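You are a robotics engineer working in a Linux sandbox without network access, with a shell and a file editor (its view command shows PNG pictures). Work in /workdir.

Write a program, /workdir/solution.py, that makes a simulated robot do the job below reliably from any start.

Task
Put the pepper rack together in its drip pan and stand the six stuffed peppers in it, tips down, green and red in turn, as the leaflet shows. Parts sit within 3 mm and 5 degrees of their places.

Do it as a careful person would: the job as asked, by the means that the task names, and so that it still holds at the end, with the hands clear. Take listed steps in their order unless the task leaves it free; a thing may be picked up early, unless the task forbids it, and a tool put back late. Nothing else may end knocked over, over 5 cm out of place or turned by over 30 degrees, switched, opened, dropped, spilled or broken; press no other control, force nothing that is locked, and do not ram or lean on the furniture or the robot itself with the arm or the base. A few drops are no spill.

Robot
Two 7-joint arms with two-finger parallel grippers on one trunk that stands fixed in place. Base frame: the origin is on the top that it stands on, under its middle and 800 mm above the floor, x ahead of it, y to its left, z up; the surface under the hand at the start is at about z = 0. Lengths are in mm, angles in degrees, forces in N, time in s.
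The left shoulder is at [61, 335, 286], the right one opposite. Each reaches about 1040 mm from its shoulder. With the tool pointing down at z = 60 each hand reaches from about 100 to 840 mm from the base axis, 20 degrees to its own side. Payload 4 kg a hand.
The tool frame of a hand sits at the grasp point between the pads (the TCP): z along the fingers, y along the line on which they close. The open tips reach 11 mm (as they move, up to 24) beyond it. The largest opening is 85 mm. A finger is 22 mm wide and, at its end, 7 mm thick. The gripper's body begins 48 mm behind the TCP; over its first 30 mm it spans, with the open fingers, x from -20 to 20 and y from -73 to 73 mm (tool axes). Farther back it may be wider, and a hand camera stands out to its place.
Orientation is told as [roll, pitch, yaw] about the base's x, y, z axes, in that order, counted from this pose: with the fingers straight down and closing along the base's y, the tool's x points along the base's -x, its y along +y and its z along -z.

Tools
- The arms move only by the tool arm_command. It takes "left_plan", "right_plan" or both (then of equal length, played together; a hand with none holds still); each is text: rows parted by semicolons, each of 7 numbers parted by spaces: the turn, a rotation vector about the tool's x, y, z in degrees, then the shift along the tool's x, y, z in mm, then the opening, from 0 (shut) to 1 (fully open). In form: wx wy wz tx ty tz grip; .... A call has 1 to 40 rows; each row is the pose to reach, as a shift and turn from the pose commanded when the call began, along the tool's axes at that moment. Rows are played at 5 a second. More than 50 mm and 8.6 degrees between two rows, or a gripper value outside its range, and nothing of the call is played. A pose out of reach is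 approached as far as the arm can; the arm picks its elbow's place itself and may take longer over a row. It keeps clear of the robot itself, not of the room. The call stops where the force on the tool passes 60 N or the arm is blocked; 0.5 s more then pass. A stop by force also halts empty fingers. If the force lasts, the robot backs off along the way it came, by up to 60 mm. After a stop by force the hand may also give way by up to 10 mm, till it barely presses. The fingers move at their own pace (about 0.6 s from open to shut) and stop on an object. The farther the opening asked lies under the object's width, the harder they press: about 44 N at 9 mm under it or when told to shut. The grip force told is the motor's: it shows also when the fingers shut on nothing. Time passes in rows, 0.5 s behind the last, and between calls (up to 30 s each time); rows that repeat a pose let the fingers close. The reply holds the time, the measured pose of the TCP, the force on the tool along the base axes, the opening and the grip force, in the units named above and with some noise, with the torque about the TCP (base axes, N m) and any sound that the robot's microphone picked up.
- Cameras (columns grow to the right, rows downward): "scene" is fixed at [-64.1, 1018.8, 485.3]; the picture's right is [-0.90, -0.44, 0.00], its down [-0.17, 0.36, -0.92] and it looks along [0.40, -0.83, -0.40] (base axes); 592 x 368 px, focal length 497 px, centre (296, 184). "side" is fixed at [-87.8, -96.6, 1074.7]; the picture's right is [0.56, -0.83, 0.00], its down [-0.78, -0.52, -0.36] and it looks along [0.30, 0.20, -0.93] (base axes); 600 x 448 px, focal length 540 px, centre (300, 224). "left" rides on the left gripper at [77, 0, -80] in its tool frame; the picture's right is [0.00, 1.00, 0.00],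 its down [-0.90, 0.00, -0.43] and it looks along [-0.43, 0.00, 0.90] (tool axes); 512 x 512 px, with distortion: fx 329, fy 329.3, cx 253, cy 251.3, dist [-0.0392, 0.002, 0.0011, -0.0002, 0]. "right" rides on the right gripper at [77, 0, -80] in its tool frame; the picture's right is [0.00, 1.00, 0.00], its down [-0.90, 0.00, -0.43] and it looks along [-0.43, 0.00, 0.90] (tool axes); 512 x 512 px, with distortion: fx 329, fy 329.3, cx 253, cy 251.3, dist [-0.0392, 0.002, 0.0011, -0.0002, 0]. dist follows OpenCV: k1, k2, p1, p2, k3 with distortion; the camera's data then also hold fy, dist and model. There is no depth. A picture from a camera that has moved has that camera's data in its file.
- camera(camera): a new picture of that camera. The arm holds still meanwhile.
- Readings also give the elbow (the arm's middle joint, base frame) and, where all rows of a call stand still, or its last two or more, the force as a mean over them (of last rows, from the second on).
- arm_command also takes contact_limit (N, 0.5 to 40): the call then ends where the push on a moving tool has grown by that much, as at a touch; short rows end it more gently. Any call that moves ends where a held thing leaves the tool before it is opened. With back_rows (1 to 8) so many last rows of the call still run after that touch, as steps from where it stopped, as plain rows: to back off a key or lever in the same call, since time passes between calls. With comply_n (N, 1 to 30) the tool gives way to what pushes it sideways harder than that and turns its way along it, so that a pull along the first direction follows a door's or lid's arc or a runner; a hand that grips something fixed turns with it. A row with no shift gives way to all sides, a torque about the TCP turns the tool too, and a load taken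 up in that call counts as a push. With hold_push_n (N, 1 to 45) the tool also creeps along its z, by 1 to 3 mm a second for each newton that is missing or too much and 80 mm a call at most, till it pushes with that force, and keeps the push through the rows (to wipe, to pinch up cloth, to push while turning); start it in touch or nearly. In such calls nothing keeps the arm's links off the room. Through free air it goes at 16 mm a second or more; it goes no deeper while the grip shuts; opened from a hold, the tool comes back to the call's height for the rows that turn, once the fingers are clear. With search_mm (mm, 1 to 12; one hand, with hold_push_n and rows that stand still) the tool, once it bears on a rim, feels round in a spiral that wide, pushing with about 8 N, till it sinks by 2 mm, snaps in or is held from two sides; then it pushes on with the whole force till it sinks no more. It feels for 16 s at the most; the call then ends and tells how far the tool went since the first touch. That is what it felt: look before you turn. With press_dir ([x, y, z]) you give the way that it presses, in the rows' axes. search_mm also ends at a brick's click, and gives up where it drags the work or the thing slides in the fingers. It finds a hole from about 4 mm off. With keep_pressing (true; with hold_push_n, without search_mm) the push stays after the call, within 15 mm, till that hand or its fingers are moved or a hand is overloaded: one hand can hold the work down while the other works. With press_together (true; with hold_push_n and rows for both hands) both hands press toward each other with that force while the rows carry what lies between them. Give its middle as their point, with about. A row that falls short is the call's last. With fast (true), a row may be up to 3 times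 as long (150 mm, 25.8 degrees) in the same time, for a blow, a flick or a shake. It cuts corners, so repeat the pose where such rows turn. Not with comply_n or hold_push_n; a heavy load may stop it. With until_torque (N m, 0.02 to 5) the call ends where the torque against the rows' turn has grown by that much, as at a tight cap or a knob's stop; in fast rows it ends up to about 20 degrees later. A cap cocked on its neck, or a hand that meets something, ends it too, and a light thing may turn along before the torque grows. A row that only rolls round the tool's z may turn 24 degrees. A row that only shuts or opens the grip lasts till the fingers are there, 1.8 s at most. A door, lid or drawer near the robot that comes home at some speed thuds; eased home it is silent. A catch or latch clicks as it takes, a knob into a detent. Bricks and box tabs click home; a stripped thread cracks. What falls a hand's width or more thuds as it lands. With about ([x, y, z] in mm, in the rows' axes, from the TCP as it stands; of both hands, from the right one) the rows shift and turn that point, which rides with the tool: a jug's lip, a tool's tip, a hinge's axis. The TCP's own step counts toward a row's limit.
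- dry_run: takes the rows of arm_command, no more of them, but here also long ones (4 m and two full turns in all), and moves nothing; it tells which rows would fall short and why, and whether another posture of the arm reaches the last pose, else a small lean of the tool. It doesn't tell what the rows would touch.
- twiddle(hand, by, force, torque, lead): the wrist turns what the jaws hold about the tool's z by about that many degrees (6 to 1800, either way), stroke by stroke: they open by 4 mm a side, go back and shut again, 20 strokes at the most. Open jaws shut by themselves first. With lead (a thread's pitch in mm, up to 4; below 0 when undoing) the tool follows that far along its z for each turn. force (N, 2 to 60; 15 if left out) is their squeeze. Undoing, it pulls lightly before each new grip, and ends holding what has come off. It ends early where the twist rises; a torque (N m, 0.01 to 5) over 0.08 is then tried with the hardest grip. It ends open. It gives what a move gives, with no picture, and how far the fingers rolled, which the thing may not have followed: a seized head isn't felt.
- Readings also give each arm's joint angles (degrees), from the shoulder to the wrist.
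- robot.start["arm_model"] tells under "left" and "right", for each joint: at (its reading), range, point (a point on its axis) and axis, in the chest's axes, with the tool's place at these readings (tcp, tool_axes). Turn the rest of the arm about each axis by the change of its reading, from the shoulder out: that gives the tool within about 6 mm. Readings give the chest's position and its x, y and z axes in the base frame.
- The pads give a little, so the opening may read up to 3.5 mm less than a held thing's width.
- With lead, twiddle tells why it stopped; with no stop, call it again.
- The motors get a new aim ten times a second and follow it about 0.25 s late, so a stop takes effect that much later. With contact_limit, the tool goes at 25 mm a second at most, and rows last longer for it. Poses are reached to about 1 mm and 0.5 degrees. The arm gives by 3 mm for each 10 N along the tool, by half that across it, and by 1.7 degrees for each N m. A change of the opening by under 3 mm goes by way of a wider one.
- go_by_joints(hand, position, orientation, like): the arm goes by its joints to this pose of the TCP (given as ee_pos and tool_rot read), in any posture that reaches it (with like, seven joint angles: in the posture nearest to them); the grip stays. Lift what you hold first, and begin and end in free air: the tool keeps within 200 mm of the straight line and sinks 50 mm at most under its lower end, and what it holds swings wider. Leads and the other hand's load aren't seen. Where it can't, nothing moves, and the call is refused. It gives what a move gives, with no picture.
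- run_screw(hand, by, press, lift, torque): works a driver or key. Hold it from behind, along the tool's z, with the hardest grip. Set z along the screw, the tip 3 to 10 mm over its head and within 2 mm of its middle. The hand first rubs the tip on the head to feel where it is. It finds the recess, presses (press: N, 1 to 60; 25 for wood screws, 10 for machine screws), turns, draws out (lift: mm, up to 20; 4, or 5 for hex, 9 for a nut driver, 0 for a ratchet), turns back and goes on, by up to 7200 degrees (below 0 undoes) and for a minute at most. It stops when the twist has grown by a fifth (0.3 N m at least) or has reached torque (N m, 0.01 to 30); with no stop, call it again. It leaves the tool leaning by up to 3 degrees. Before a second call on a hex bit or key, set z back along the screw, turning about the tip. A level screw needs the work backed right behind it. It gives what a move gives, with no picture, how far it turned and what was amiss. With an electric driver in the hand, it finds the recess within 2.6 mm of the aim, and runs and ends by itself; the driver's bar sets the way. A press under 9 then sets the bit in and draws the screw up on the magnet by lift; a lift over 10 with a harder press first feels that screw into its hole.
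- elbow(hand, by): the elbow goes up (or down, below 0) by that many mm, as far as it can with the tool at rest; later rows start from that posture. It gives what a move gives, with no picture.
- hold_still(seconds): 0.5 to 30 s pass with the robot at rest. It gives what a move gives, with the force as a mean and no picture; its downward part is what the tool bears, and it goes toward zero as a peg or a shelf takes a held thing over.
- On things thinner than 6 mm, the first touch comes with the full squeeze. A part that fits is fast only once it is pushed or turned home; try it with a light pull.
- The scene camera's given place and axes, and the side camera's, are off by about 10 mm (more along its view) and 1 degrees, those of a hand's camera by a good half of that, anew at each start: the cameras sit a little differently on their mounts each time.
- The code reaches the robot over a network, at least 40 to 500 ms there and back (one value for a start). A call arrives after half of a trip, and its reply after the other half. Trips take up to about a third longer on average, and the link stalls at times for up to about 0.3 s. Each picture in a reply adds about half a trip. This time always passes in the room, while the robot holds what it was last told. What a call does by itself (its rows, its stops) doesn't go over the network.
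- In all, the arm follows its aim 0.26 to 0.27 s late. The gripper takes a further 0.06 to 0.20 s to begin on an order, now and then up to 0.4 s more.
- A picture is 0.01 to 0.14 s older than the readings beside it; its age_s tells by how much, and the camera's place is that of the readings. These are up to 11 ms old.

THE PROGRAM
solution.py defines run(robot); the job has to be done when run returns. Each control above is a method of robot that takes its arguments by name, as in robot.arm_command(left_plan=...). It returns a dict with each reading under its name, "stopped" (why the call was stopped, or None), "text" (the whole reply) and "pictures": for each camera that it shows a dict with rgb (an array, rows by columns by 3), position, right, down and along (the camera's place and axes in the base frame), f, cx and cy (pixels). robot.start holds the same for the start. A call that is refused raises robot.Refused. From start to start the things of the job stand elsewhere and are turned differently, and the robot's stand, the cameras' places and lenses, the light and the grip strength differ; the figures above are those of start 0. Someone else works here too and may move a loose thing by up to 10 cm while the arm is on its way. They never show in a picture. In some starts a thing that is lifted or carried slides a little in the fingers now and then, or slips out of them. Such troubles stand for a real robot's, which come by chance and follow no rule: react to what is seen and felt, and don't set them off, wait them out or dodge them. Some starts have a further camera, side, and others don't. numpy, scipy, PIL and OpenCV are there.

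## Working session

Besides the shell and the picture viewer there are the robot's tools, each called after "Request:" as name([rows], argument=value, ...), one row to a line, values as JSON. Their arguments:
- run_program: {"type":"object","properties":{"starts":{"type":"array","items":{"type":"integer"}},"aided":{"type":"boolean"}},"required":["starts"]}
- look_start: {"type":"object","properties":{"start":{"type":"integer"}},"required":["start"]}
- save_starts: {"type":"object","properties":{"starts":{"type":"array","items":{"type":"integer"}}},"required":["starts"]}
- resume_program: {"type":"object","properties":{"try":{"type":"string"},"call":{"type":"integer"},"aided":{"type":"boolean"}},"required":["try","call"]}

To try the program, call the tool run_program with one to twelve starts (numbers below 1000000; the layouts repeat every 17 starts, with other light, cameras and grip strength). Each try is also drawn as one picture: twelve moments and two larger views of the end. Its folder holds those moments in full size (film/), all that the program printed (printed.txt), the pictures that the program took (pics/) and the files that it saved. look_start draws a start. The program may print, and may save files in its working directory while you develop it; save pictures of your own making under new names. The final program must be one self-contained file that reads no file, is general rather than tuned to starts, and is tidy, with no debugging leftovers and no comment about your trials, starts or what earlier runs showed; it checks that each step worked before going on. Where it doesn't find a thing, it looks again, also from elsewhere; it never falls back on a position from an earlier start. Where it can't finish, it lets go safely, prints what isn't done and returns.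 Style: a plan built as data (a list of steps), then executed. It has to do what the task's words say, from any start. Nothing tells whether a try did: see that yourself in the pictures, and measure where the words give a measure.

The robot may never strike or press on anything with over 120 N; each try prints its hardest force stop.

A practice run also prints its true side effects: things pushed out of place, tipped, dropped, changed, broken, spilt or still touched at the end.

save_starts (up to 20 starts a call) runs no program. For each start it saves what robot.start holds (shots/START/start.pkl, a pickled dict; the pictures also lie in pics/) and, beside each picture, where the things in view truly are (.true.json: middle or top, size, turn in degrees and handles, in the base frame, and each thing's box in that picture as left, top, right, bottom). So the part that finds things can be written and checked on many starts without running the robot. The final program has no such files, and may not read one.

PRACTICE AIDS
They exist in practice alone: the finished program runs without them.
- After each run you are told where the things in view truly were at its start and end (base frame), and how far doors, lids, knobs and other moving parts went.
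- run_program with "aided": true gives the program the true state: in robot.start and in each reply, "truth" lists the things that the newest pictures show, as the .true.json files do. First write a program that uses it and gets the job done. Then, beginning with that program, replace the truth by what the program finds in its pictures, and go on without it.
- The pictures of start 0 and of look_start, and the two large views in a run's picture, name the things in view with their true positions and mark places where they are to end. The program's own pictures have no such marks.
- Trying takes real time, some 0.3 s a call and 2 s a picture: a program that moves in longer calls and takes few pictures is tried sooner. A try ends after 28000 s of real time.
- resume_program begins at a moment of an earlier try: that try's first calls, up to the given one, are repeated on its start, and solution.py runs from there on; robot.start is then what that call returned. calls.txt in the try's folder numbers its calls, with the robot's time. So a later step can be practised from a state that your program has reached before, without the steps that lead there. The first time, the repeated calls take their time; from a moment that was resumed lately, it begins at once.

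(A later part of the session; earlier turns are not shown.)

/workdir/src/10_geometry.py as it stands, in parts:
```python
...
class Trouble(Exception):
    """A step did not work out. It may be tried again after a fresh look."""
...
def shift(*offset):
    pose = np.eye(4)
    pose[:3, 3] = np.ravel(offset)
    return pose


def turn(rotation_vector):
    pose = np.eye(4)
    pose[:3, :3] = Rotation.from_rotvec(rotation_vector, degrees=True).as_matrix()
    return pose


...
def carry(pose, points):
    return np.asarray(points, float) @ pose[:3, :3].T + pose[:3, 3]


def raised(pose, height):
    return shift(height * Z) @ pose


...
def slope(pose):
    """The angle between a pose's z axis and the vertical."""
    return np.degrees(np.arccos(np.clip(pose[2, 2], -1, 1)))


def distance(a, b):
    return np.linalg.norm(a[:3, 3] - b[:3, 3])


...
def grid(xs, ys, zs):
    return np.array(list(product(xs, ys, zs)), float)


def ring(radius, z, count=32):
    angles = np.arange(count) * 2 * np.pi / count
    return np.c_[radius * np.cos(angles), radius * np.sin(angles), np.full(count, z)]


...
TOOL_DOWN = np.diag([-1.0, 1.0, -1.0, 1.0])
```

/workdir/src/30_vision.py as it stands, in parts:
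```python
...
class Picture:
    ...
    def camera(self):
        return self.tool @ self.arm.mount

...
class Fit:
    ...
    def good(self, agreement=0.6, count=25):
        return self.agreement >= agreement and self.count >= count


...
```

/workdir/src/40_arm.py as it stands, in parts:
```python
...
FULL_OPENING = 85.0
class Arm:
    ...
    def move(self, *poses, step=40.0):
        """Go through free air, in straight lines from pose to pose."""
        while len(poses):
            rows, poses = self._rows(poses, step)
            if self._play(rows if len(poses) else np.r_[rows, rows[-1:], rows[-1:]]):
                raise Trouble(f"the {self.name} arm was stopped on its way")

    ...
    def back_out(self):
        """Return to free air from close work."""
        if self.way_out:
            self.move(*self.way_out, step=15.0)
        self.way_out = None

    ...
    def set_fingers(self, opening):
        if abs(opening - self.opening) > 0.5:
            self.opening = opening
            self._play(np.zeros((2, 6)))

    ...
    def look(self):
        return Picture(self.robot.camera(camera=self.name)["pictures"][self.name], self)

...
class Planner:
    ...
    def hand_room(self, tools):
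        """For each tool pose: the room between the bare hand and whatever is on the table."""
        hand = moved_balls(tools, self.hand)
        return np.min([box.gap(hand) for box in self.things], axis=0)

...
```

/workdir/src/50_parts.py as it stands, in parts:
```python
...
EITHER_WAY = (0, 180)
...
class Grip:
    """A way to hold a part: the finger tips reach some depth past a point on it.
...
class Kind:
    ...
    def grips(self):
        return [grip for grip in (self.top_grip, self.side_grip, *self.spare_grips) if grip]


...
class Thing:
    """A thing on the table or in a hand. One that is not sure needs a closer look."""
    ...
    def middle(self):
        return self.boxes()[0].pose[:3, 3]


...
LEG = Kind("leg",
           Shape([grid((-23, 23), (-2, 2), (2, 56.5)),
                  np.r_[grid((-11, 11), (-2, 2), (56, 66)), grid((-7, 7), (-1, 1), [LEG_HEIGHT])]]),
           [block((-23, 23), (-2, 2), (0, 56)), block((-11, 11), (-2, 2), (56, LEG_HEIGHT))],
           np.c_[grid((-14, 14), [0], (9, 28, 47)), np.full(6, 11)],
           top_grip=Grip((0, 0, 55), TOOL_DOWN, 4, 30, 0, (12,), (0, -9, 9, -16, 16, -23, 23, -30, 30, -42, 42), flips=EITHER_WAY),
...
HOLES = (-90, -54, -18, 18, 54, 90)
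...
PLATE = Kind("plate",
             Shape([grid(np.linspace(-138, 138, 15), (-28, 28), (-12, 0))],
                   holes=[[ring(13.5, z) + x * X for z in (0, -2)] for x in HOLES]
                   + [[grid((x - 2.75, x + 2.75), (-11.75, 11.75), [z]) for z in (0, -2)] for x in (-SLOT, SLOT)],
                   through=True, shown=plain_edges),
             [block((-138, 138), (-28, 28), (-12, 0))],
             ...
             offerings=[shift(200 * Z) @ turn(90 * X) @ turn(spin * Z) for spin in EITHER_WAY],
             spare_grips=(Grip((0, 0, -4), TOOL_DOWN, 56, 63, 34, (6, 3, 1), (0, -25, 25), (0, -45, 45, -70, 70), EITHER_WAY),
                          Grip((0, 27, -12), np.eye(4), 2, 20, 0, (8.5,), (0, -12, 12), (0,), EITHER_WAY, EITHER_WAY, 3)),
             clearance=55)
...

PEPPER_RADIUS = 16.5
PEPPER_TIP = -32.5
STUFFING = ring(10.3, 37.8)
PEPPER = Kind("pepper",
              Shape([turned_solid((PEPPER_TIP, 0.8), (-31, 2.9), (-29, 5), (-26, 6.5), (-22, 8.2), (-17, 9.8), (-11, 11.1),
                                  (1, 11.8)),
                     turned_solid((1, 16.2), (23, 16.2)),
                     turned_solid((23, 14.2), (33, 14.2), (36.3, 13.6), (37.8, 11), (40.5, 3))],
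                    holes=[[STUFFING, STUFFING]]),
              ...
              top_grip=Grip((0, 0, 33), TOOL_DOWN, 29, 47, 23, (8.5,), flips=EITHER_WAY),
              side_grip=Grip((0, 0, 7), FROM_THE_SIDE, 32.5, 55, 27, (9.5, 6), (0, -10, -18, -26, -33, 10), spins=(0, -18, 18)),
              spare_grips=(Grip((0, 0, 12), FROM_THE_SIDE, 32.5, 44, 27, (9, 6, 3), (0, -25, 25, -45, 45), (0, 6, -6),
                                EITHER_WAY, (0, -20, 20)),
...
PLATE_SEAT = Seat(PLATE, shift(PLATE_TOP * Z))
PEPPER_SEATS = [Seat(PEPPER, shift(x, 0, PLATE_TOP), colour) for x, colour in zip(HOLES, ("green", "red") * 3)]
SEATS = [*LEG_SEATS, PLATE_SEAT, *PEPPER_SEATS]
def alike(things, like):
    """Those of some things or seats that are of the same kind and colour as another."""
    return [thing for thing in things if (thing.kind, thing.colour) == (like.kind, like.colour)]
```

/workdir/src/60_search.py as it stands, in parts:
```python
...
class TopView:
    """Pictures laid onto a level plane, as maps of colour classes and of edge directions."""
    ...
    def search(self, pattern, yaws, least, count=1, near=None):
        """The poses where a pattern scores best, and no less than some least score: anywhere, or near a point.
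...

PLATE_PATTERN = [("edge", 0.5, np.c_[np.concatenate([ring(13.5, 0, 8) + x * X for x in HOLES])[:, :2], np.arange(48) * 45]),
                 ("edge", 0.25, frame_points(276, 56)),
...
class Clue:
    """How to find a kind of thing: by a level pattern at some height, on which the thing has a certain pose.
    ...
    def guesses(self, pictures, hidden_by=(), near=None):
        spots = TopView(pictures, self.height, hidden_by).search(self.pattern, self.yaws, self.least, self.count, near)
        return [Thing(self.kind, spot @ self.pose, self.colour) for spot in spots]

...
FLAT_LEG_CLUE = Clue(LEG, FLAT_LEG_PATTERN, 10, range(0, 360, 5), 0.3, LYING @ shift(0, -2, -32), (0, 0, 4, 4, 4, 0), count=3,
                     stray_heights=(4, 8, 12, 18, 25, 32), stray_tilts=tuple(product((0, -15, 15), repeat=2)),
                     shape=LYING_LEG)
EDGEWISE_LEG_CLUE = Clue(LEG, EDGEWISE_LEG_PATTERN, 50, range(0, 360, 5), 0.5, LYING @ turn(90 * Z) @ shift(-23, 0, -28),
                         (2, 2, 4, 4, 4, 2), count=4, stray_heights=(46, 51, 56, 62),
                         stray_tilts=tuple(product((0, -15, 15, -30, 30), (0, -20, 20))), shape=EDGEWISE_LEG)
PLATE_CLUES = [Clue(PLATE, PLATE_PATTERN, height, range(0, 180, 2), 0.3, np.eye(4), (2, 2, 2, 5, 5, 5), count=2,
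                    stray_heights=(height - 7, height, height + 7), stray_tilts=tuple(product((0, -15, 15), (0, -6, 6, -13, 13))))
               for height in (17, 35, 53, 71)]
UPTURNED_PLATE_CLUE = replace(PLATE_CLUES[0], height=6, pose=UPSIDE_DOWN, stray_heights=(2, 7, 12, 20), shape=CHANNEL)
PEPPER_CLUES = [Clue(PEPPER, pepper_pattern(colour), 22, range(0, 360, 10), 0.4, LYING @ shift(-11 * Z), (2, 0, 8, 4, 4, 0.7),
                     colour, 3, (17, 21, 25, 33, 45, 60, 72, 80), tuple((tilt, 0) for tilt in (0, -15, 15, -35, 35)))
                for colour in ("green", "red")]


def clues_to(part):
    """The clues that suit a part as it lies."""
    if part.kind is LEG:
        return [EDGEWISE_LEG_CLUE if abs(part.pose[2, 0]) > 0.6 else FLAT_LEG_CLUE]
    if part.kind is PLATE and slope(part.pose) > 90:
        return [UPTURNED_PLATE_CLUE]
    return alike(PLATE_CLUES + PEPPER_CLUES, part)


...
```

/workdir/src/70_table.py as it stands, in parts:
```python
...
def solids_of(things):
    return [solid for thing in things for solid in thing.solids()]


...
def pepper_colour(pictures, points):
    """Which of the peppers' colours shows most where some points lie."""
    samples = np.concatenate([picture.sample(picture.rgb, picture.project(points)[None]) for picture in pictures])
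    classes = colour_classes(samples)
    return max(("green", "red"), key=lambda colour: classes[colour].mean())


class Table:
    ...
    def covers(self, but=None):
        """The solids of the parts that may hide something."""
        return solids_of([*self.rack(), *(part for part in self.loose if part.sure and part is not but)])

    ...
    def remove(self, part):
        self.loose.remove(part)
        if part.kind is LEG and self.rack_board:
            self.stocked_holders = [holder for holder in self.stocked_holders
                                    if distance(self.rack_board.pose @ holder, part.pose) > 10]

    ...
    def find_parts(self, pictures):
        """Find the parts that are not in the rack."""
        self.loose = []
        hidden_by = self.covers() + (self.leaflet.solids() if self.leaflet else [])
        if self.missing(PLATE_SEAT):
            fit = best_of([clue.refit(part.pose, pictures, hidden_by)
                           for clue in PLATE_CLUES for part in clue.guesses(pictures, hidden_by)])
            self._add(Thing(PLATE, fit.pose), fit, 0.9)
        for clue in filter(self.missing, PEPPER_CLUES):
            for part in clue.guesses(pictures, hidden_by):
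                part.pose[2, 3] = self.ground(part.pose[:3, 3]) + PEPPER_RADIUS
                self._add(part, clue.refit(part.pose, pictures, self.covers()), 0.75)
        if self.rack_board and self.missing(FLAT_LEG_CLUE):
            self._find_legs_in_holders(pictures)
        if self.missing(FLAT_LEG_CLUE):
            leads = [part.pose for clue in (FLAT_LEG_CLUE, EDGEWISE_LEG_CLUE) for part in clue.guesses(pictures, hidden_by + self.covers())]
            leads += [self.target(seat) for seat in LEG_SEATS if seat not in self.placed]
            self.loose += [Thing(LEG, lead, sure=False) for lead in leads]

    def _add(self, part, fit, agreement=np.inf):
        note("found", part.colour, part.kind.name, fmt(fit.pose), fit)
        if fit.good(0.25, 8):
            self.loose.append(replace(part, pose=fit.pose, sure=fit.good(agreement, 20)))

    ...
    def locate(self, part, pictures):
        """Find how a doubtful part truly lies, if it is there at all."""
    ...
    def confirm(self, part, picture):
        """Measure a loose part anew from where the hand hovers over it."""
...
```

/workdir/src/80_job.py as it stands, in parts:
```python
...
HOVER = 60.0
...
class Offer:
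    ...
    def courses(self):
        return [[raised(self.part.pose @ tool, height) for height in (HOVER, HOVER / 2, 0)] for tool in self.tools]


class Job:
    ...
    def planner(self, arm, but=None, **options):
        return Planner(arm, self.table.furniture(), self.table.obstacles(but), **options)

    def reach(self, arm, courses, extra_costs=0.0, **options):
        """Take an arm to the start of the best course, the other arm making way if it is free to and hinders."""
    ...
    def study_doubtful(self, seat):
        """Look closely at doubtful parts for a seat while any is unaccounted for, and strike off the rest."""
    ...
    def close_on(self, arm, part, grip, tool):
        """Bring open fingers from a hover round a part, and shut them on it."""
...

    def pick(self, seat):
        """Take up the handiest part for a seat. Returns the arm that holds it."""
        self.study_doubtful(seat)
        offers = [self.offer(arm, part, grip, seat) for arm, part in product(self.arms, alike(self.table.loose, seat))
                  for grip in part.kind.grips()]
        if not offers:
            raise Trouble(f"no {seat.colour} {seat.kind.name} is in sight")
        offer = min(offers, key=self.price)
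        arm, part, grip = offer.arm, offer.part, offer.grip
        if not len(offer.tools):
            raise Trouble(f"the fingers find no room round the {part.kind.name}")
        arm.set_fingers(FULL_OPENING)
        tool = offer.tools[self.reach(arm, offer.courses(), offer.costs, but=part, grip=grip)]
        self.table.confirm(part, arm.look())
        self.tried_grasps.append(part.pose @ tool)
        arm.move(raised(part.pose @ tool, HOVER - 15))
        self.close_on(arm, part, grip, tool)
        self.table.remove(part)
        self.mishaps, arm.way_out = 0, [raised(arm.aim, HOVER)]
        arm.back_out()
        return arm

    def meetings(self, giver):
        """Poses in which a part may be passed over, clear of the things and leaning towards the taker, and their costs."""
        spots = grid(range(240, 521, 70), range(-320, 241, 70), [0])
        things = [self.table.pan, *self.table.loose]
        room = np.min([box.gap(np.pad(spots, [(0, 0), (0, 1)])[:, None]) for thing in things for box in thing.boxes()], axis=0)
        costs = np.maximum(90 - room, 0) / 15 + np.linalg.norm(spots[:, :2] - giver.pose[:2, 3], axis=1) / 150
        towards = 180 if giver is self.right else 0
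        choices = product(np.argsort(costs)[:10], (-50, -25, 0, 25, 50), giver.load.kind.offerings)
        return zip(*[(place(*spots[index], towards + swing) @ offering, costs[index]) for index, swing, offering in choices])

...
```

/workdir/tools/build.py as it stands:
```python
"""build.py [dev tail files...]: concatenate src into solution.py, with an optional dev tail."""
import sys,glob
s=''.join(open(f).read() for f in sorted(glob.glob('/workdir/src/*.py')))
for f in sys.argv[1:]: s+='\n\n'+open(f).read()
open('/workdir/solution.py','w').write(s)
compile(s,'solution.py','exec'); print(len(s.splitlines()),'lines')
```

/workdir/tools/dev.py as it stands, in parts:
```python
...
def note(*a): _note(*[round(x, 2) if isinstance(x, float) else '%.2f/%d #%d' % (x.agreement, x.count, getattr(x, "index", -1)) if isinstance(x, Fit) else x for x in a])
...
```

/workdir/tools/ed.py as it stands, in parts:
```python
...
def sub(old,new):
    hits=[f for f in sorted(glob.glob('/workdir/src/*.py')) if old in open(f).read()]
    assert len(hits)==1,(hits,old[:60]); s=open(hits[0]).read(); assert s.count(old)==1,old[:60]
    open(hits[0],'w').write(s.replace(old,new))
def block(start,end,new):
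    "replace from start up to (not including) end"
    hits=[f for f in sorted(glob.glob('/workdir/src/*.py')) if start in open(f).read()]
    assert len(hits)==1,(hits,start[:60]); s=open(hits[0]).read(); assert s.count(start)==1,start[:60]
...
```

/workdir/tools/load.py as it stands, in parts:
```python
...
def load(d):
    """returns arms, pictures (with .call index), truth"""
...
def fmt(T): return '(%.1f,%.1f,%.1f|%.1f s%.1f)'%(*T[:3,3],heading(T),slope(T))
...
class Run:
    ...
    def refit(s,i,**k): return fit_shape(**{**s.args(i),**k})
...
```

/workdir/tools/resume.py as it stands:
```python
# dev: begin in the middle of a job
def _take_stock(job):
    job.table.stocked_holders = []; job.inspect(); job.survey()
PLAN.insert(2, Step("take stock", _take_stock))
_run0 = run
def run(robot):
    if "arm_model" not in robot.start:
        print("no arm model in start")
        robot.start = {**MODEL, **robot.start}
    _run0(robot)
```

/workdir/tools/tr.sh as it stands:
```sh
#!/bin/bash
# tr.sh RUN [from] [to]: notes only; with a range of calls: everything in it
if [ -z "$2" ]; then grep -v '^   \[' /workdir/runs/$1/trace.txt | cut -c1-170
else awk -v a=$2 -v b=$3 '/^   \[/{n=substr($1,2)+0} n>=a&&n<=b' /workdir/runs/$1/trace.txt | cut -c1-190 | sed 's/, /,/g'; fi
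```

View /workdir/view/a.png

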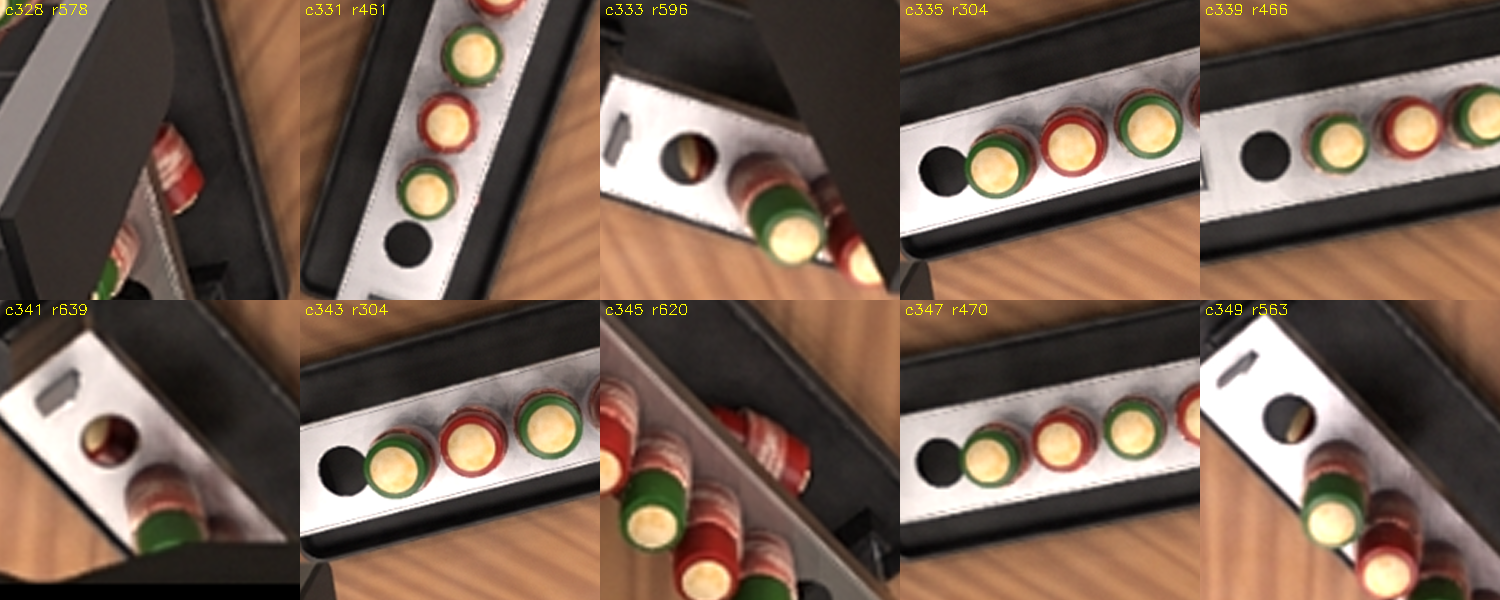

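```bash
cd /workdir; cp -r src src_bak_0130; cat tools/ed.py; cat > /tmp/e.py <<'E'
exec(open('tools/ed.py').read())
sub('''PLATE_PATTERN = [("edge", 0.5''','''def spot_pattern(colour):
    return [(colour, 1.0, grid((-4, 0, 4), (-4, 0, 4), [0])), (colour, -1.0, ring(20, 0, 12))]


PLATE_PATTERN = [("edge", 0.5''')
sub('''                for colour in ("green", "red")]


def clues_to(part):
    """The clues that suit a part as it lies."""
    if part.kind is LEG:
        return [EDGEWISE_LEG_CLUE if abs(part.pose[2, 0]) > 0.6 else FLAT_LEG_CLUE]
    if part.kind is PLATE and slope(part.pose) > 90:
        return [UPTURNED_PLATE_CLUE]
    return alike(PLATE_CLUES + PEPPER_CLUES, part)
''','''                for colour in COLOURS]
UPTURNED_PEPPER_CLUES = [Clue(PEPPER, spot_pattern(colour), 57, range(1), 0.5, turn(180 * X) @ shift(17 * Z),
                              (1, 1, 0, 5, 5, 1), colour, 3, (57, 64, 119), ((0, 0),))
                         for colour in COLOURS]


def clues_to(part):
    """The clues to a part, with the one first that suits it as it lies."""
    if part.kind is LEG:
        return [EDGEWISE_LEG_CLUE if abs(part.pose[2, 0]) > 0.6 else FLAT_LEG_CLUE]
    if part.kind is PLATE:
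        return [UPTURNED_PLATE_CLUE] if slope(part.pose) > 90 else PLATE_CLUES
    return sorted(alike(PEPPER_CLUES + UPTURNED_PEPPER_CLUES, part), key=lambda clue: abs(slope(clue.pose) - slope(part.pose)))
''')
sub('''PEPPER_RADIUS = 16.5
''','''COLOURS = ("green", "red")
PEPPER_RADIUS = 16.5
''')
sub('''zip(HOLES, ("green", "red") * 3)''','''zip(HOLES, COLOURS * 3)''')
sub('''return max(("green", "red"), key=''','''return max(COLOURS, key=''')
sub('''for colour in ("green", "red")
          for number''','''for colour in COLOURS
          for number''')
sub('''(0, -10, -18, -26, -33, 10), spins=(0, -18, 18))''','''(0, -10, -18, -26, -33, 10),
                             spins=(0, -18, 18, -45, 45, -90, 90, -135, 135, 180))''')
sub('''                self._add(part, clue.refit(part.pose, pictures, self.covers()), 0.75)
''','''                self._add(part, clue.refit(part.pose, pictures, self.covers()), 0.75)
        for clue in filter(self.missing, UPTURNED_PEPPER_CLUES):
            self.loose += [replace(part, sure=False) for part in clue.guesses(pictures, hidden_by + self.covers())]
''')
sub('''        if fit.good(0.25, 8):
            self.loose''','''        if fit.good(0.25, 8) and all(distance(fit.pose, other.pose) > 28 for other in self.loose if other.sure):
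            self.loose''')
E
python3 /tmp/e.py; cat > /tmp/a.py <<'E'
exec(open('tools/load.py').read())
import builtins
for d,c0 in (('024_start69',114),('024_start70',166),('024_start72',328)):
    st,log=pickle.load(open(f'/workdir/runs/{d}/log.pkl','rb'))
    R=Run(d)
    # survey pictures: high ones
    calls=[c for c,p in R.P.items() if p.camera[2,3]>400 and c>=c0]
    ms={}
    for f in R.F:
        for c,m in zip(f['calls'],f['mounts']):
            if c>=c0: ms[R.P[c].arm.name]=m
    for n,m in ms.items(): R.A[n].mount=m
    for k in range(0,len(calls)-2,3):
        pics=[R.P[c] for c in calls[k:k+3]]
        for clue in UPTURNED_PEPPER_CLUES:
            tv=TopView(pics,57)
            g=tv.search(clue.pattern,clue.yaws,0.3,8)
            def sc(p):
                return sum(w*np.mean([cv2.GaussianBlur(tv.layers[l],(0,0),.7)[int(round((q[0]-40)/2.5)),int(round((q[1]+700)/2.5))] for q in carry(p,pts)]) for l,w,pts in clue.pattern)
            if (clue.colour=='green')!=(d[-2:]=='72'): print(d,calls[k:k+3],clue.colour,' '.join('(%.0f,%.0f)%.2f'%(*p[:2,3],sc(p)) for p in g))
E
python3 /tmp/a.py
```

```text
import glob
def sub(old,new):
    hits=[f for f in sorted(glob.glob('/workdir/src/*.py')) if old in open(f).read()]
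    assert len(hits)==1,(hits,old[:60]); s=open(hits[0]).read(); assert s.count(old)==1,old[:60]
    open(hits[0],'w').write(s.replace(old,new))
def block(start,end,new):
    "replace from start up to (not including) end"
    hits=[f for f in sorted(glob.glob('/workdir/src/*.py')) if start in open(f).read()]
    assert len(hits)==1,(hits,start[:60]); s=open(hits[0]).read(); assert s.count(start)==1,start[:60]
    a=s.index(start); b=s.index(end,a+1) if end else len(s); open(hits[0],'w').write(s[:a]+new+s[b:])
024_start69 [114, 116, 118] green (430,-38)0.85 (442,-308)0.67 (482,-318)0.65 (490,-245)0.49 (492,-218)0.43 (448,-245)0.34 (452,-212)0.31
024_start69 [180, 182, 184] green (428,-40)0.92 (418,58)0.38 (365,110)0.35
024_start69 [192, 194, 196] green (430,-35)0.86
024_start69 [200, 202, 204] green (430,-38)0.90
024_start69 [208, 210, 212] green (430,-38)0.90
024_start69 [216, 218, 220] green (432,-38)0.82 (360,102)0.37
024_start69 [224, 226, 228] green (428,-38)0.92 (368,108)0.37 (422,50)0.30
024_start69 [232, 234, 236] green (430,-38)0.86
024_start69 [240, 242, 244] green (430,-38)0.88
024_start70 [166, 168, 170] green (380,-62)0.82 (340,-380)0.76 (305,-360)0.73 (362,78)0.35
024_start70 [206, 208, 210] green (380,-62)0.86
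024_start70 [214, 216, 218] green (380,-60)0.81
024_start70 [223, 225, 227] green (380,-62)0.82
024_start70 [231, 233, 235] green (380,-60)0.82 (428,80)0.37 (355,75)0.36 (708,155)0.31
024_start70 [239, 241, 243] green (380,-62)0.84 (440,82)0.42 (362,78)0.40
024_start70 [247, 249, 251] green (380,-62)0.88
024_start70 [255, 257, 259] green (380,-60)0.85
024_start70 [263, 265, 267] green (380,-62)0.84
024_start72 [328, 331, 333] red (585,522)0.30
024_start72 [337, 339, 341] red (475,-32)0.61 (562,435)0.41 (418,22)0.34
024_start72 [345, 347, 349] red (420,12)0.44 (578,530)0.37 (472,-22)0.31
024_start72 [358, 360, 362] red (425,8)0.42 (562,445)0.41 (372,22)0.38 (465,-42)0.32 (545,382)0.32 (555,415)0.31
024_start72 [366, 368, 370] red (422,20)0.57 (468,-35)0.53 (662,465)0.31
024_start72 [378, 380, 382] red (470,-22)0.46
024_start72 [391, 393, 395] red (468,-38)0.57 (425,30)0.47 (558,435)0.41 (555,405)0.38 (545,375)0.34
024_start72 [403, 405, 407] red (422,10)0.41 (472,-22)0.34
```

```bash
cd /workdir; cat > /tmp/e.py <<'E'
exec(open('tools/ed.py').read())
sub('''for part in clue.guesses(pictures, hidden_by + self.covers())]
        if self.rack_board''','''for part in clue.guesses(pictures, hidden_by + solids_of(self.loose))]
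        if self.rack_board''')
sub('range(1), 0.5, turn','range(1), 0.55, turn')
E
python3 /tmp/e.py; cat > /tmp/a.py <<'E'
exec(open('tools/load.py').read())
for d,pos,sets in (('024_start69',(431,-39),[(134,135),(135,116)]),('024_start70',(380,-62),[(172,195),(203,186),(168,172)])):
    R=Run(d)
    ms={}
    for f in R.F:
        for c,m in zip(f['calls'],f['mounts']): ms[R.P[c].arm.name]=m
    for n,m in ms.items(): R.A[n].mount=m
    for s in sets:
        pics=[R.P[c] for c in s]
        part=Thing(PEPPER,shift(pos[0]+3,pos[1]-2,57)@UPTURNED_PEPPER_CLUES[0].pose,'green',False)
        for clue in clues_to(part):
            f=clue.locate(part.middle(),pics,[]); print(d,s,fmt(f.pose),'%.2f/%d'%(f.agreement,f.count))
E
python3 /tmp/a.py; sed -n 105,116p runs/024_start69/calls.txt | cut -c1-100;  sed -n 160,167p runs/024_start70/calls.txt | cut -c1-100; bash tools/tr.sh 024_start72 60 75
```

```text
024_start69 (134, 135) (504.9,-149.0,105.2|-0.0 s178.6) 0.57/74
024_start69 (134, 135) (402.3,-1.1,28.2|29.2 s108.3) 0.45/148
024_start69 (135, 116) (430.8,-38.5,37.8|-0.1 s179.1) 0.73/64
024_start69 (135, 116) (430.6,-30.0,38.7|-179.0 s135.2) 0.49/102
024_start70 (172, 195) (380.3,-60.2,38.7|0.1 s178.3) 0.82/62
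024_start70 (172, 195) (376.4,-68.6,25.9|140.1 s175.7) 0.61/62
024_start70 (203, 186) (379.3,-61.4,37.5|-0.7 s179.4) 0.89/80
024_start70 (203, 186) (377.7,-63.4,25.6|165.5 s127.6) 0.60/84
024_start70 (168, 172) (381.4,-56.5,43.7|-1.3 s177.8) 0.78/54
024_start70 (168, 172) (379.8,-65.2,25.3|140.3 s126.2) 0.53/75
105 254.8 s camera
106 256.2 s arm_command
107 257.7 s arm_command
108 260.8 s arm_command
109 262.2 s arm_command
110 264.3 s arm_command
111 269.1 s arm_command
112 270.8 s arm_command
113 274.4 s arm_command
114 274.6 s camera
115 277.3 s arm_command
116 277.4 s camera
160 401.2 s arm_command
161 403.4 s arm_command
162 409.1 s arm_command
163 410.8 s arm_command
164 415.5 s go_by_joints
165 416.8 s hold_still
166 417.0 s camera
167 420.0 s arm_command
   [60] t165 left rows7 [319.4,486.5,84.3] [8.9,0.3,175.8] w 85.0 0.0 F [-0.3,-0.5,-0.7]  
   [61] pic left
confirm plate (319.5,485.6,15.9|175.9 s9.2) -> (319.0,485.5,15.7|175.8 s8.9) 1.00/199 #110
   [62] t166 left rows3 [320.4,486.9,69.0] [9.0,-0.1,175.8] w 85.0 0.1 F [0.2,0.5,0.2]  
   [63] t167 left rows2 [319.6,487.0,68.7] [9.0,-0.1,175.8] w 68.5 0.0 F [0.5,0.4,-0.5]  
   [64] t170 left rows12 feel [319.1,487.3,23.5] [9.0,-0.1,175.9] w 68.5 0.0 F [-0.3,-0.3,-0.2]  
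   [65] t176 left rows2 [319.9,489.2,26.9] [9.0,0.1,175.7] w 37.9 8.7 F [-1.7,3.0,8.2]  
!! the fingers did not get hold of the plate
   [66] t179 left rows2 [319.8,489.7,27.9] [9.0,0.1,175.7] w 67.6 0.1 F [-0.3,-0.8,0.5]  
   [67] t180 left rows5 [319.6,485.7,68.0] [8.5,-0.1,175.7] w 68.0 0.0 F [-0.7,-0.1,0.3]  
   [68] t183 right rows7 [302.5,-229.9,381.2] [0.2,15.7,120.0] w 85.2 0.1 F [-0.4,1.1,0.9]  
   [69] pic right
   [70] t184 left rows2 [319.4,485.7,67.8] [8.6,-0.2,175.7] w 84.7 0.1 F [-0.1,-0.2,0.7]  
   [71] t189 left rows17 [333.9,87.9,379.3] [-0.2,15.6,120.3] w 85.2 0.1 F [-0.7,-0.1,0.4]  
   [72] pic left
   [73] t193 left JOINTS [300.3,425.8,380.5] [0.2,15.4,150.0] w 84.6 0.0 F [0.3,0.2,-0.3]  
   [75] pic left
found  plate (341.6,517.7,14.1|174.5 s1.2) 0.87/258 #118
found green pepper (340.0,-247.5,24.3|-84.0 s89.1) 0.90/49 #122
found green pepper (461.1,-310.9,24.3|-84.2 s89.4) 0.79/34 #123
found green pepper (468.7,-385.6,24.3|-84.4 s89.2) 0.91/35 #124
found red pepper (354.3,-397.1,24.4|-84.1 s89.9) 0.88/33 #125
found red pepper (347.0,-322.4,24.4|-84.0 s89.8) 0.85/33 #126
found red pepper (454.4,-236.0,24.3|-84.1 s89.2) 0.91/33 #127
```

```bash
cd /workdir; sed -i 's/spot_pattern(colour), 57,/spot_pattern(colour), 55,/; s/(57, 64, 119)/(55, 62, 117)/' src/60_search.py; bash tools/tr.sh 024_start72 40 125 | grep -v "measure\|pepper\|confirm pan\|pic \|JOINTS" | cut -c1-150 | grep -v "w 8[45]" | head -60
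```

```text
   [40] t98 left rows2 [297.2,405.7,75.2] [0.3,-16.5,174.8] w 3.8 16.5 F [0.1,0.4,0.4]  
   [41] t100 left rows7 [296.9,405.5,135.7] [0.3,-16.5,174.8] w 3.8 16.5 F [-0.2,-0.3,-1.0]  
   [42] t105 left rows19 [346.0,97.7,102.0] [0.0,-16.0,41.4] w 3.8 17.3 F [0.1,-0.8,0.1]  
load leg [-0.4  0.1 -1.1  0.2  0.6  2.2] 0.96/90 #56
   [46] t110 left rows3 [345.4,96.9,99.6] [0.0,-16.0,40.4] w 3.8 16.5 F [-0.8,-0.1,0.0]  
   [47] t111 left rows3 [345.2,98.0,93.6] [0.0,-16.0,40.4] w 3.8 16.2 F [-0.7,0.5,-1.0]  
   [48] t113 left rows11 feel [345.6,98.4,81.4] [0.0,-16.0,40.1] w 3.8 16.3 F [-0.9,0.0,-0.3] stopped in row 7 (left hand): the force on the tool chan
leg ends (-1.0,-0.1,8.1|0.1 s0.1)
   [49] t119 left rows27 [344.7,97.1,71.3] [0.1,-16.2,40.1] w 3.8 16.2 F [-1.1,1.9,4.9]  
worked in 1 [ 0.  -0.5 -2. ]
   [50] t121 left rows2 [344.5,97.4,71.3] [0.1,-16.1,40.1] w 30.2 0.1 F [0.6,0.1,0.7]  
   [51] t123 left rows7 [344.1,97.3,128.9] [0.1,-16.1,40.1] w 30.2 0.1 F [-0.3,0.2,0.1]  
== lay the plate over the tabs
locate plate (319.3,484.6,16.6|175.6 s5.6) -> (319.5,485.6,15.9|175.9 s9.2) 0.90/715 #68
confirm plate (319.5,485.6,15.9|175.9 s9.2) -> (319.0,485.5,15.7|175.8 s8.9) 1.00/199 #110
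   [63] t167 left rows2 [319.6,487.0,68.7] [9.0,-0.1,175.8] w 68.5 0.0 F [0.5,0.4,-0.5]  
   [64] t170 left rows12 feel [319.1,487.3,23.5] [9.0,-0.1,175.9] w 68.5 0.0 F [-0.3,-0.3,-0.2]  
   [65] t176 left rows2 [319.9,489.2,26.9] [9.0,0.1,175.7] w 37.9 8.7 F [-1.7,3.0,8.2]  
!! the fingers did not get hold of the plate
   [66] t179 left rows2 [319.8,489.7,27.9] [9.0,0.1,175.7] w 67.6 0.1 F [-0.3,-0.8,0.5]  
   [67] t180 left rows5 [319.6,485.7,68.0] [8.5,-0.1,175.7] w 68.0 0.0 F [-0.7,-0.1,0.3]  
found  plate (341.6,517.7,14.1|174.5 s1.2) 0.87/258 #118
== lay the plate over the tabs
locate plate (341.6,517.7,14.1|174.5 s1.2) -> (341.1,518.6,11.8|174.8 s1.2) 0.84/710 #135
!! the fingers find no room round the plate
found  plate (342.1,515.9,17.8|175.4 s1.6) 0.99/122 #185
== lay the plate over the tabs
confirm plate (342.1,515.9,17.8|175.4 s1.6) -> (341.2,519.1,12.0|174.9 s0.1) 1.00/204 #201
   [93] t268 left rows2 [340.9,518.4,67.4] [0.0,0.0,-4.9] w 67.9 0.0 F [0.1,-0.6,-0.3]  
   [94] t271 left rows12 feel [341.2,519.9,24.1] [-0.2,0.0,-5.3] w 69.0 1.4 F [0.4,0.3,4.9]  
   [95] t272 left rows2 [342.0,519.7,27.0] [-1.2,-0.1,-5.2] w 56.0 19.8 F [-1.2,-0.7,12.7]  
   [96] t274 left rows7 [341.0,519.6,82.3] [-0.4,-0.1,-5.3] w 33.6 0.2 F [-0.4,-0.2,-1.1]  
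!! the plate slipped out of the left hand
   [97] t276 left rows2 [341.0,519.6,82.2] [-0.4,-0.1,-5.3] w 68.9 0.0 F [0.1,-1.3,0.7]  
   [98] t277 left rows3 [341.0,519.6,82.2] [-0.4,-0.1,-5.3] w 68.9 0.1 F [-0.6,-0.6,-1.1]  
found  plate (338.4,515.0,16.0|174.7 s5.5) 0.82/196 #205
== lay the plate over the tabs
locate plate (338.4,515.0,16.0|174.7 s5.5) -> (338.3,515.5,16.3|174.8 s10.1) 0.86/709 #225
confirm plate (338.3,515.5,16.3|174.8 s10.1) -> (338.3,515.6,15.7|174.9 s8.8) 1.00/208 #271
   [116] t341 left rows2 [327.0,517.9,69.8] [9.1,0.2,175.0] w 68.8 0.0 F [0.4,-0.3,0.7]  
   [117] t344 left rows12 feel [326.8,518.1,24.6] [8.7,-0.1,174.9] w 68.8 0.0 F [-0.7,0.3,0.1]  
   [118] t346 left rows2 [326.9,518.2,24.7] [8.6,-0.1,174.9] w 55.9 19.5 F [-1.1,0.7,1.0]  
   [119] t348 left rows7 [326.5,517.8,84.4] [8.7,-0.1,174.9] w 55.9 19.7 F [-0.1,0.5,-1.9]  
   [120] t353 left rows19 [422.4,14.5,123.9] [0.0,0.1,131.4] w 55.9 19.5 F [0.4,0.3,-2.8]  
slides 0.38/362 #272 0.97/356 #280
load plate [-0.6 -2.1 -0.1 -0.   0.2  6.6] 0.97/356 #280
   [124] t360 left rows3 [422.7,15.1,105.1] [-0.4,1.9,130.8] w 55.9 18.9 F [0.2,0.3,-2.3]  
   [125] t361 left rows3 [422.7,14.9,97.8] [-0.9,2.1,131.3] w 55.9 19.9 F [-0.6,0.5,-3.4]  
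```

```bash
cd /workdir; cat > /tmp/e.py <<'E'
exec(open('tools/ed.py').read())
sub('''Grip((0, 0, -4), TOOL_DOWN, 56, 63, 34, (6, 3, 1), (0, -25, 25), (0, -45, 45, -70, 70), EITHER_WAY),
''','''Grip((0, 0, 0), TOOL_DOWN @ turn(90 * Z), 19.5, 28, 8, (7, 5), flips=EITHER_WAY),
''')
block('''    def pick(self, seat):''','''    def meetings(''','''    def hover(self, seat):
        """Take a hand over the handiest part for a seat, and measure the part anew. Returns the offer and its tool pose."""
        offers = [self.offer(arm, part, grip, seat) for arm, part in product(self.arms, alike(self.table.loose, seat))
                  for grip in part.kind.grips()]
        if not offers:
            raise Trouble(f"no fitting {seat.kind.name} is in sight")
        offer = min(offers, key=self.price)
        if not len(offer.tools):
            raise Trouble(f"the fingers find no room round the {seat.kind.name}")
        offer.arm.set_fingers(FULL_OPENING)
        index = self.reach(offer.arm, offer.courses(), offer.costs, but=offer.part, grip=offer.grip)
        self.table.confirm(offer.part, offer.arm.look())
        return offer.arm, offer.part, offer.grip, offer.tools[index]

    def pick(self, seat):
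        """Take up a part for a seat. Returns the arm that holds it."""
        self.study_doubtful(seat)
        arm, part, grip, tool = self.hover(seat)
        if self.planner(arm, part, grip=grip).hand_room(part.pose @ tool) < -1:
            note("no room after all")
            arm, part, grip, tool = self.hover(seat)
        self.tried_grasps.append(part.pose @ tool)
        arm.move(raised(part.pose @ tool, HOVER - 15))
        self.close_on(arm, part, grip, tool)
        self.table.remove(part)
        self.mishaps, arm.way_out = 0, [raised(arm.aim, HOVER)]
        arm.back_out()
        return arm

''')
sub('''and measure the part anew. Returns the offer and its tool pose."""''','''and measure the part anew. Returns what `close_on` takes."""''')
E
python3 /tmp/e.py; python3 tools/build.py tools/rec.py tools/dev.py tools/resume.py; sed -n 66,69p runs/024_start72/calls.txt; cat tools/short.py
```

```text
1992 lines
66 178.7 s arm_command
67 180.4 s arm_command
68 182.8 s arm_command
69 183.0 s camera
PLAN[5:11] = []
```

Request:
resume_program(try="024_start72", call=68, aided=true)

```text
start 72: the program ran to its end; ended at 669 s after 184 calls; force stops 0; side effects: none; picture: runs/025_start72/film.png
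truly, at the start (base frame, mm): drip pan middle [431.0, 6.0, 10.0], turned 131.0 degrees; rack leg middle [293.0, 406.0, 44.0], turned -95.0 degrees; rack leg middle [284.0, 306.0, 44.0], turned -95.0 degrees; holed rack plate middle [320.0, 485.0, 10.0], turned 176.0 degrees; green stuffed pepper middle [334.0, -248.0, 24.0], turned -84.0 degrees; red stuffed pepper middle [341.0, -323.0, 24.0], turned -84.0 degrees; green stuffed pepper middle [456.0, -311.0, 24.0], turned -84.0 degrees; red stuffed pepper middle [349.0, -397.0, 24.0], turned -84.0 degrees; green stuffed pepper middle [463.0, -386.0, 24.0], turned -84.0 degrees; red stuffed pepper middle [448.0, -237.0, 24.0], turned -84.0 degrees; pepper board middle [403.0, -320.0, 6.0], turned -84.0 degrees; rack board middle [348.0, 350.0, 13.0], turned -95.0 degrees; leaflet middle [592.0, 390.0, 133.0], turned -90.0 degrees
truly, at the end (base frame, mm): drip pan middle [431.0, 6.0, 10.0], turned 131.0 degrees; rack leg middle [347.0, 100.0, 40.0], turned 131.0 degrees; rack leg middle [514.0, -89.0, 40.0], turned 131.0 degrees; holed rack plate middle [343.0, 519.0, 6.0], turned 175.0 degrees; green stuffed pepper middle [334.0, -248.0, 24.0], turned -84.0 degrees; red stuffed pepper middle [341.0, -323.0, 24.0], turned -84.0 degrees; green stuffed pepper middle [456.0, -311.0, 24.0], turned -84.0 degrees; red stuffed pepper middle [349.0, -397.0, 24.0], turned -84.0 degrees; green stuffed pepper middle [463.0, -386.0, 24.0], turned -84.0 degrees; red stuffed pepper middle [448.0, -237.0, 24.0], turned -84.0 degrees; rack board middle [349.0, 343.0, 13.0], turned -95.0 degrees; pepper board middle [403.0, -320.0, 6.0], turned -84.0 degrees; leaflet middle [592.0, 390.0, 133.0], turned -90.0 degrees
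lay the plate over the tabs: the fingers did not get hold of the plate
lay the plate over the tabs: the fingers did not get hold of the plate
lay the plate over the tabs: the fingers did not get hold of the plate
lay the plate over the tabs: the fingers did not get hold of the plate
lay the plate over the tabs: the fingers did not get hold of the plate
lay the plate over the tabs: the fingers did not get hold of the plate
lay the plate over the tabs: the fingers did not get hold of the plate
lay the plate over the tabs: the fingers did not get hold of the plate
lay the plate over the tabs: the fingers did not get hold of the plate
not done: lay the plate over the tabs
not done: stand a green pepper in hole 1
not done: stand a green pepper in hole 3
not done: stand a green pepper in hole 5
not done: stand a red pepper in hole 2
not done: stand a red pepper in hole 4
not done: stand a red pepper in hole 6
```

Request:
resume_program(try="024_start69", call=113, aided=true)

```text
start 69: the program ran to its end; ended at 726 s after 214 calls; force stops 0; side effects: none; picture: runs/026_start69/film.png
truly, at the start (base frame, mm): drip pan middle [354.0, 120.0, 10.0], turned 135.0 degrees; rack leg middle [334.0, 531.0, 44.0], turned -92.0 degrees; rack leg middle [331.0, 431.0, 44.0], turned -92.0 degrees; holed rack plate middle [442.0, 478.0, 22.0], turned -92.0 degrees; green stuffed pepper middle [366.0, -150.0, 24.0], turned -94.0 degrees; red stuffed pepper middle [360.0, -225.0, 24.0], turned -94.0 degrees; green stuffed pepper middle [474.0, -234.0, 24.0], turned -94.0 degrees; red stuffed pepper middle [354.0, -300.0, 24.0], turned -94.0 degrees; green stuffed pepper middle [469.0, -309.0, 24.0], turned -94.0 degrees; red stuffed pepper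 middle [480.0, -159.0, 24.0], turned -94.0 degrees; pepper board middle [421.0, -233.0, 6.0], turned -94.0 degrees; rack board middle [392.0, 479.0, 13.0], turned -92.0 degrees; leaflet middle [632.0, 483.0, 133.0], turned -87.0 degrees
truly, at the end (base frame, mm): drip pan middle [354.0, 120.0, 10.0], turned 135.0 degrees; rack leg middle [442.0, 31.0, 40.0], turned 135.0 degrees; rack leg middle [265.0, 210.0, 40.0], turned -45.0 degrees; holed rack plate middle [353.0, 120.0, 56.0], turned -45.0 degrees; green stuffed pepper middle [314.0, 159.0, 66.0], turned -51.0 degrees; red stuffed pepper middle [340.0, 133.0, 66.0], turned -34.0 degrees; green stuffed pepper middle [365.0, 108.0, 66.0], turned 167.0 degrees; red stuffed pepper middle [289.0, 185.0, 66.0], turned 147.0 degrees; green stuffed pepper middle [416.0, 56.0, 66.0], turned 178.0 degrees; red stuffed pepper middle [391.0, 81.0, 66.0], turned 128.0 degrees; rack board middle [392.0, 479.0, 13.0], turned -92.0 degrees; pepper board middle [421.0, -232.0, 6.0], turned -95.0 degrees; leaflet middle [632.0, 483.0, 133.0], turned -87.0 degrees
stand a green pepper in hole 5: the right arm refused a move: it found no way there; nothing moved
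```

```bash
cd /workdir; bash tools/tr.sh 025_start72 | grep -v "measure\|pepper\|confirm pan" | head -24; grep -B6 "did not get hold" runs/025_start72/trace.txt | cut -c1-170 | head -32;  bash tools/tr.sh 026_start69 | grep -v "measure\|confirm pan\|found red" | sed -n 1,60p
```

```text
== find the pan and the parts
found  plate (339.1,516.4,12.9|174.3 s0.7) 0.88/246 #3
== set the cameras true
found  plate (340.2,517.5,13.9|174.6 s1.0) 0.94/219 #43
mounts [array([ 0.5,  0.4, -0.3, -5.2,  3.2, -1.9]), array([-0. ,  0.3, -0.3, -1.3, -3.5, -5.2])] (430.8,6.0,0.0|131.4 s0.0)
== take stock
found  plate (340.8,518.5,13.9|174.9 s0.8) 0.90/229 #68
== lay the plate over the tabs
confirm plate (340.8,518.5,13.9|174.9 s0.8) -> (341.3,518.7,12.0|174.9 s0.3) 1.00/192 #80
!! the fingers did not get hold of the plate
found  plate (340.6,517.1,15.7|174.8 s1.3) 0.98/154 #86
== lay the plate over the tabs
confirm plate (340.6,517.1,15.7|174.8 s1.3) -> (341.3,519.1,12.1|174.9 s0.4) 1.00/230 #102
no room after all
confirm plate (341.3,519.1,12.1|174.9 s0.4) -> (341.6,518.9,12.1|175.0 s0.2) 0.99/186 #103
!! the fingers did not get hold of the plate
found  plate (341.2,519.6,11.7|175.1 s1.0) 0.98/160 #107
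== lay the plate over the tabs
confirm plate (341.2,519.6,11.7|175.1 s1.0) -> (342.0,518.8,12.1|175.0 s0.4) 1.00/187 #125
!! the fingers did not get hold of the plate
found  plate (342.0,517.5,15.2|174.6 s0.7) 0.86/353 #129
== lay the plate over the tabs
locate plate (342.0,517.5,15.2|174.6 s0.7) -> (341.7,519.0,12.7|174.8 s3.3) 0.75/717 #151
confirm plate (341.7,519.0,12.7|174.8 s3.3) -> (341.4,518.8,11.8|175.0 s0.3) 0.97/195 #195
   [26] pic left
confirm plate (340.8,518.5,13.9|174.9 s0.8) -> (341.3,518.7,12.0|174.9 s0.3) 1.00/192 #80
   [27] t259 left rows3 [341.5, 519.9, 72.2] [0.2, 0.1, 84.9] w 84.7 0.0 F [-0.2, -0.2, 0.7]  
   [28] t261 left rows2 [341.6, 519.9, 72.3] [0.1, 0.1, 84.9] w 28.4 0.0 F [0.8, -0.6, 1.1]  
   [29] t264 left rows12 feel [341.4, 518.1, 28.2] [0.2, 0.2, 84.9] w 28.4 0.0 F [-0.1, -0.7, -0.1]  
   [30] t265 left rows2 [341.4, 517.9, 28.5] [0.2, 0.1, 84.9] w 8.8 0.1 F [-1.4, -0.2, 0.1]  
!! the fingers did not get hold of the plate
--
   [45] pic left
confirm plate (341.3,519.1,12.1|174.9 s0.4) -> (341.6,518.9,12.1|175.0 s0.2) 0.99/186 #103
   [46] t305 left rows3 [342.2, 518.9, 72.2] [0.0, 0.2, 84.9] w 85.5 0.0 F [0.3, 0.2, -0.2]  
   [47] t306 left rows2 [341.9, 518.7, 72.3] [0.1, 0.2, 84.9] w 28.1 0.2 F [-0.2, 0.7, 0.0]  
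   [48] t309 left rows12 feel [341.5, 518.7, 28.0] [0.1, 0.2, 84.9] w 28.1 0.0 F [0.1, -0.9, 0.5]  
   [49] t311 left rows2 [341.4, 518.7, 28.1] [0.1, 0.2, 84.9] w 8.7 0.5 F [-1.1, 0.6, -0.3]  
!! the fingers did not get hold of the plate
--
   [62] pic left
confirm plate (341.2,519.6,11.7|175.1 s1.0) -> (342.0,518.8,12.1|175.0 s0.4) 1.00/187 #125
   [63] t344 left rows3 [342.3, 518.0, 73.6] [0.2, 0.4, 85.1] w 85.3 0.1 F [0.7, -0.2, 0.1]  
   [64] t346 left rows2 [342.7, 518.2, 73.6] [0.1, 0.3, 85.1] w 28.0 0.0 F [0.2, 0.3, 1.1]  
   [65] t349 left rows12 feel [341.9, 519.3, 28.3] [0.1, 0.3, 85.1] w 27.4 0.1 F [0.4, 0.1, 0.9]  
   [66] t351 left rows2 [341.9, 519.2, 28.6] [0.1, 0.3, 85.1] w 9.0 2.1 F [-0.4, -0.1, 0.0]  
!! the fingers did not get hold of the plate
--
   [83] pic left
confirm plate (341.7,519.0,12.7|174.8 s3.3) -> (341.4,518.8,11.8|175.0 s0.3) 0.97/195 #195
   [84] t411 left rows3 [340.7, 519.0, 74.8] [-0.1, -0.2, -95.0] w 85.2 0.0 F [-0.3, -0.9, 0.0]  
   [85] t413 left rows2 [340.7, 519.1, 74.8] [-0.1, -0.2, -95.0] w 28.8 0.0 F [0.7, 0.7, -0.1]  
   [86] t416 left rows12 feel [342.1, 519.1, 30.2] [0.3, 0.0, -95.0] w 28.3 0.1 F [-0.2, -0.4, 0.6]  
   [87] t417 left rows2 [342.1, 519.1, 30.4] [0.3, 0.0, -95.0] w 8.7 3.0 F [0.1, -0.4, 1.0]  
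!! the fingers did not get hold of the plate
--
== find the pan and the parts
found  plate (353.8,118.1,69.0|135.1 s5.2) 0.70/463 #9
found green pepper (475.0,-304.3,24.5|-95.6 s89.6) 0.61/66 #11
found green pepper (483.0,-229.9,24.5|-94.6 s90.3) 0.56/66 #12
== set the cameras true
found  plate (353.9,121.1,62.8|134.9 s0.2) 0.94/447 #46
found green pepper (479.0,-234.0,24.9|-94.5 s89.8) 0.81/64 #48
found green pepper (471.7,-310.7,25.1|-95.8 s90.1) 0.75/61 #49
found green pepper (486.5,-217.4,24.4|-151.0 s89.9) 0.34/44 #50
mounts [array([-0.6, -0.4,  0.1,  0.2, -6.4,  7.5]), array([  0.3,   0.4,   0.1,   4.7,   6.2, -14.1])] (353.8,120.4,0.0|135.0 s0.0)
== take stock
found green pepper (471.6,-309.8,24.3|-95.7 s89.4) 0.91/33 #69
found green pepper (479.9,-233.3,24.3|-93.7 s88.4) 0.69/58 #70
found green pepper (418.1,-35.6,16.5|-122.1 s90.5) 0.42/55 #71
== stand a green pepper in hole 1
locate pepper (479.9,-233.3,24.3|-93.7 s88.4) -> (479.2,-234.3,25.4|-94.7 s91.6) 0.90/115 #75
locate pepper (418.1,-35.6,16.5|-122.1 s90.5) -> (430.7,-38.7,37.6|-2.1 s179.4) 0.76/75 #111
confirm pepper (471.6,-309.8,24.3|-95.7 s89.4) -> (470.1,-310.8,24.0|-95.9 s90.2) 0.91/76 #117
load pepper [ 0.   0.9  0.3  0.9 -0.1 -0.9] 0.86/81 #118
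load pepper [ 0.8 -0.3 -0.1  1.1 -0.1 -0.8] 0.99/100 #119
pepper ends (-0.4,0.1,0.9|19.9 s0.2)
pepper centred (-0.4,0.1,0.9|19.9 s0.2)
== stand a green pepper in hole 3
confirm pepper (479.2,-234.3,25.4|-94.7 s91.6) -> (478.7,-234.1,25.1|-94.7 s92.2) 0.95/75 #129
load pepper [ 0.  -1.4  0.4 -0.5 -0.1  0.6] 0.86/93 #130
load pepper [ 1.1 -0.1  0.   0.7 -0.1 -0.8] 0.98/96 #131
pepper ends (0.8,1.4,0.9|20.2 s0.2)
pepper centred (0.3,0.6,0.9|20.2 s0.2)
== stand a green pepper in hole 5
confirm pepper (430.7,-38.7,37.6|-2.1 s179.4) -> (431.2,-38.9,38.3|-2.1 s179.1) 0.87/39 #141
!! the right arm refused a move: it found no way there; nothing moved
== stand a green pepper in hole 5
load pepper [ 1.4  0.9  2.4  1.6  0.2 -1. ] 0.92/48 #151
load pepper [-0.  -0.1 -0.   0.7 -0.2 -0.2] 0.97/96 #152
pepper ends (0.3,1.4,0.9|-0.0 s0.3)
pepper centred (-0.3,0.0,0.9|-0.0 s0.2)
== stand a red pepper in hole 2
locate pepper (365.2,-224.6,25.0|-94.4 s90.0) -> (364.1,-224.9,24.2|-94.3 s91.8) 0.95/113 #170
locate pepper (359.5,-299.4,25.4|-94.3 s90.5) -> (358.4,-299.8,25.0|-94.4 s92.5) 0.91/113 #193
confirm pepper (485.4,-159.0,25.4|-94.4 s90.1) -> (484.7,-159.4,25.1|-94.7 s91.9) 0.90/72 #210
load pepper [-0.  -0.9 -0.7 -0.   0.3  1.1] 0.86/84 #211
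load pepper [-0.9 -0.4 -0.   0.8 -0.4 -0.9] 0.96/97 #212
pepper ends (-2.0,-0.8,1.0|-19.8 s0.4)
pepper centred (0.0,-0.2,1.0|-19.8 s0.4)
== stand a red pepper in hole 4
confirm pepper (364.1,-224.9,24.2|-94.3 s91.8) -> (363.7,-225.1,23.8|-94.7 s90.7) 0.93/73 #222
load pepper [-0.  -0.5 -0.1  1.   0.2 -1.4] 0.97/73 #223
load pepper [-0.3 -0.7 -0.   1.7 -0.2 -0.8] 0.94/100 #224
pepper ends (-0.2,-0.3,0.4|179.9 s0.2)
pepper centred (-0.2,-0.3,0.4|179.9 s0.2)
== stand a red pepper in hole 6
confirm pepper (358.4,-299.8,25.0|-94.4 s92.5) -> (358.0,-299.5,24.7|-94.8 s91.7) 0.90/73 #234
load pepper [ 0.1 -2.1  0.7  0.4 -0.2  1.1] 0.85/87 #235
load pepper [-0.5  0.2  0.1  0.3 -0.2 -0.9] 0.96/91 #236
pepper ends (-0.1,-0.5,1.2|-0.4 s0.4)
pepper centred (-0.1,-0.5,1.2|-0.4 s0.4)
== take the hands clear
```

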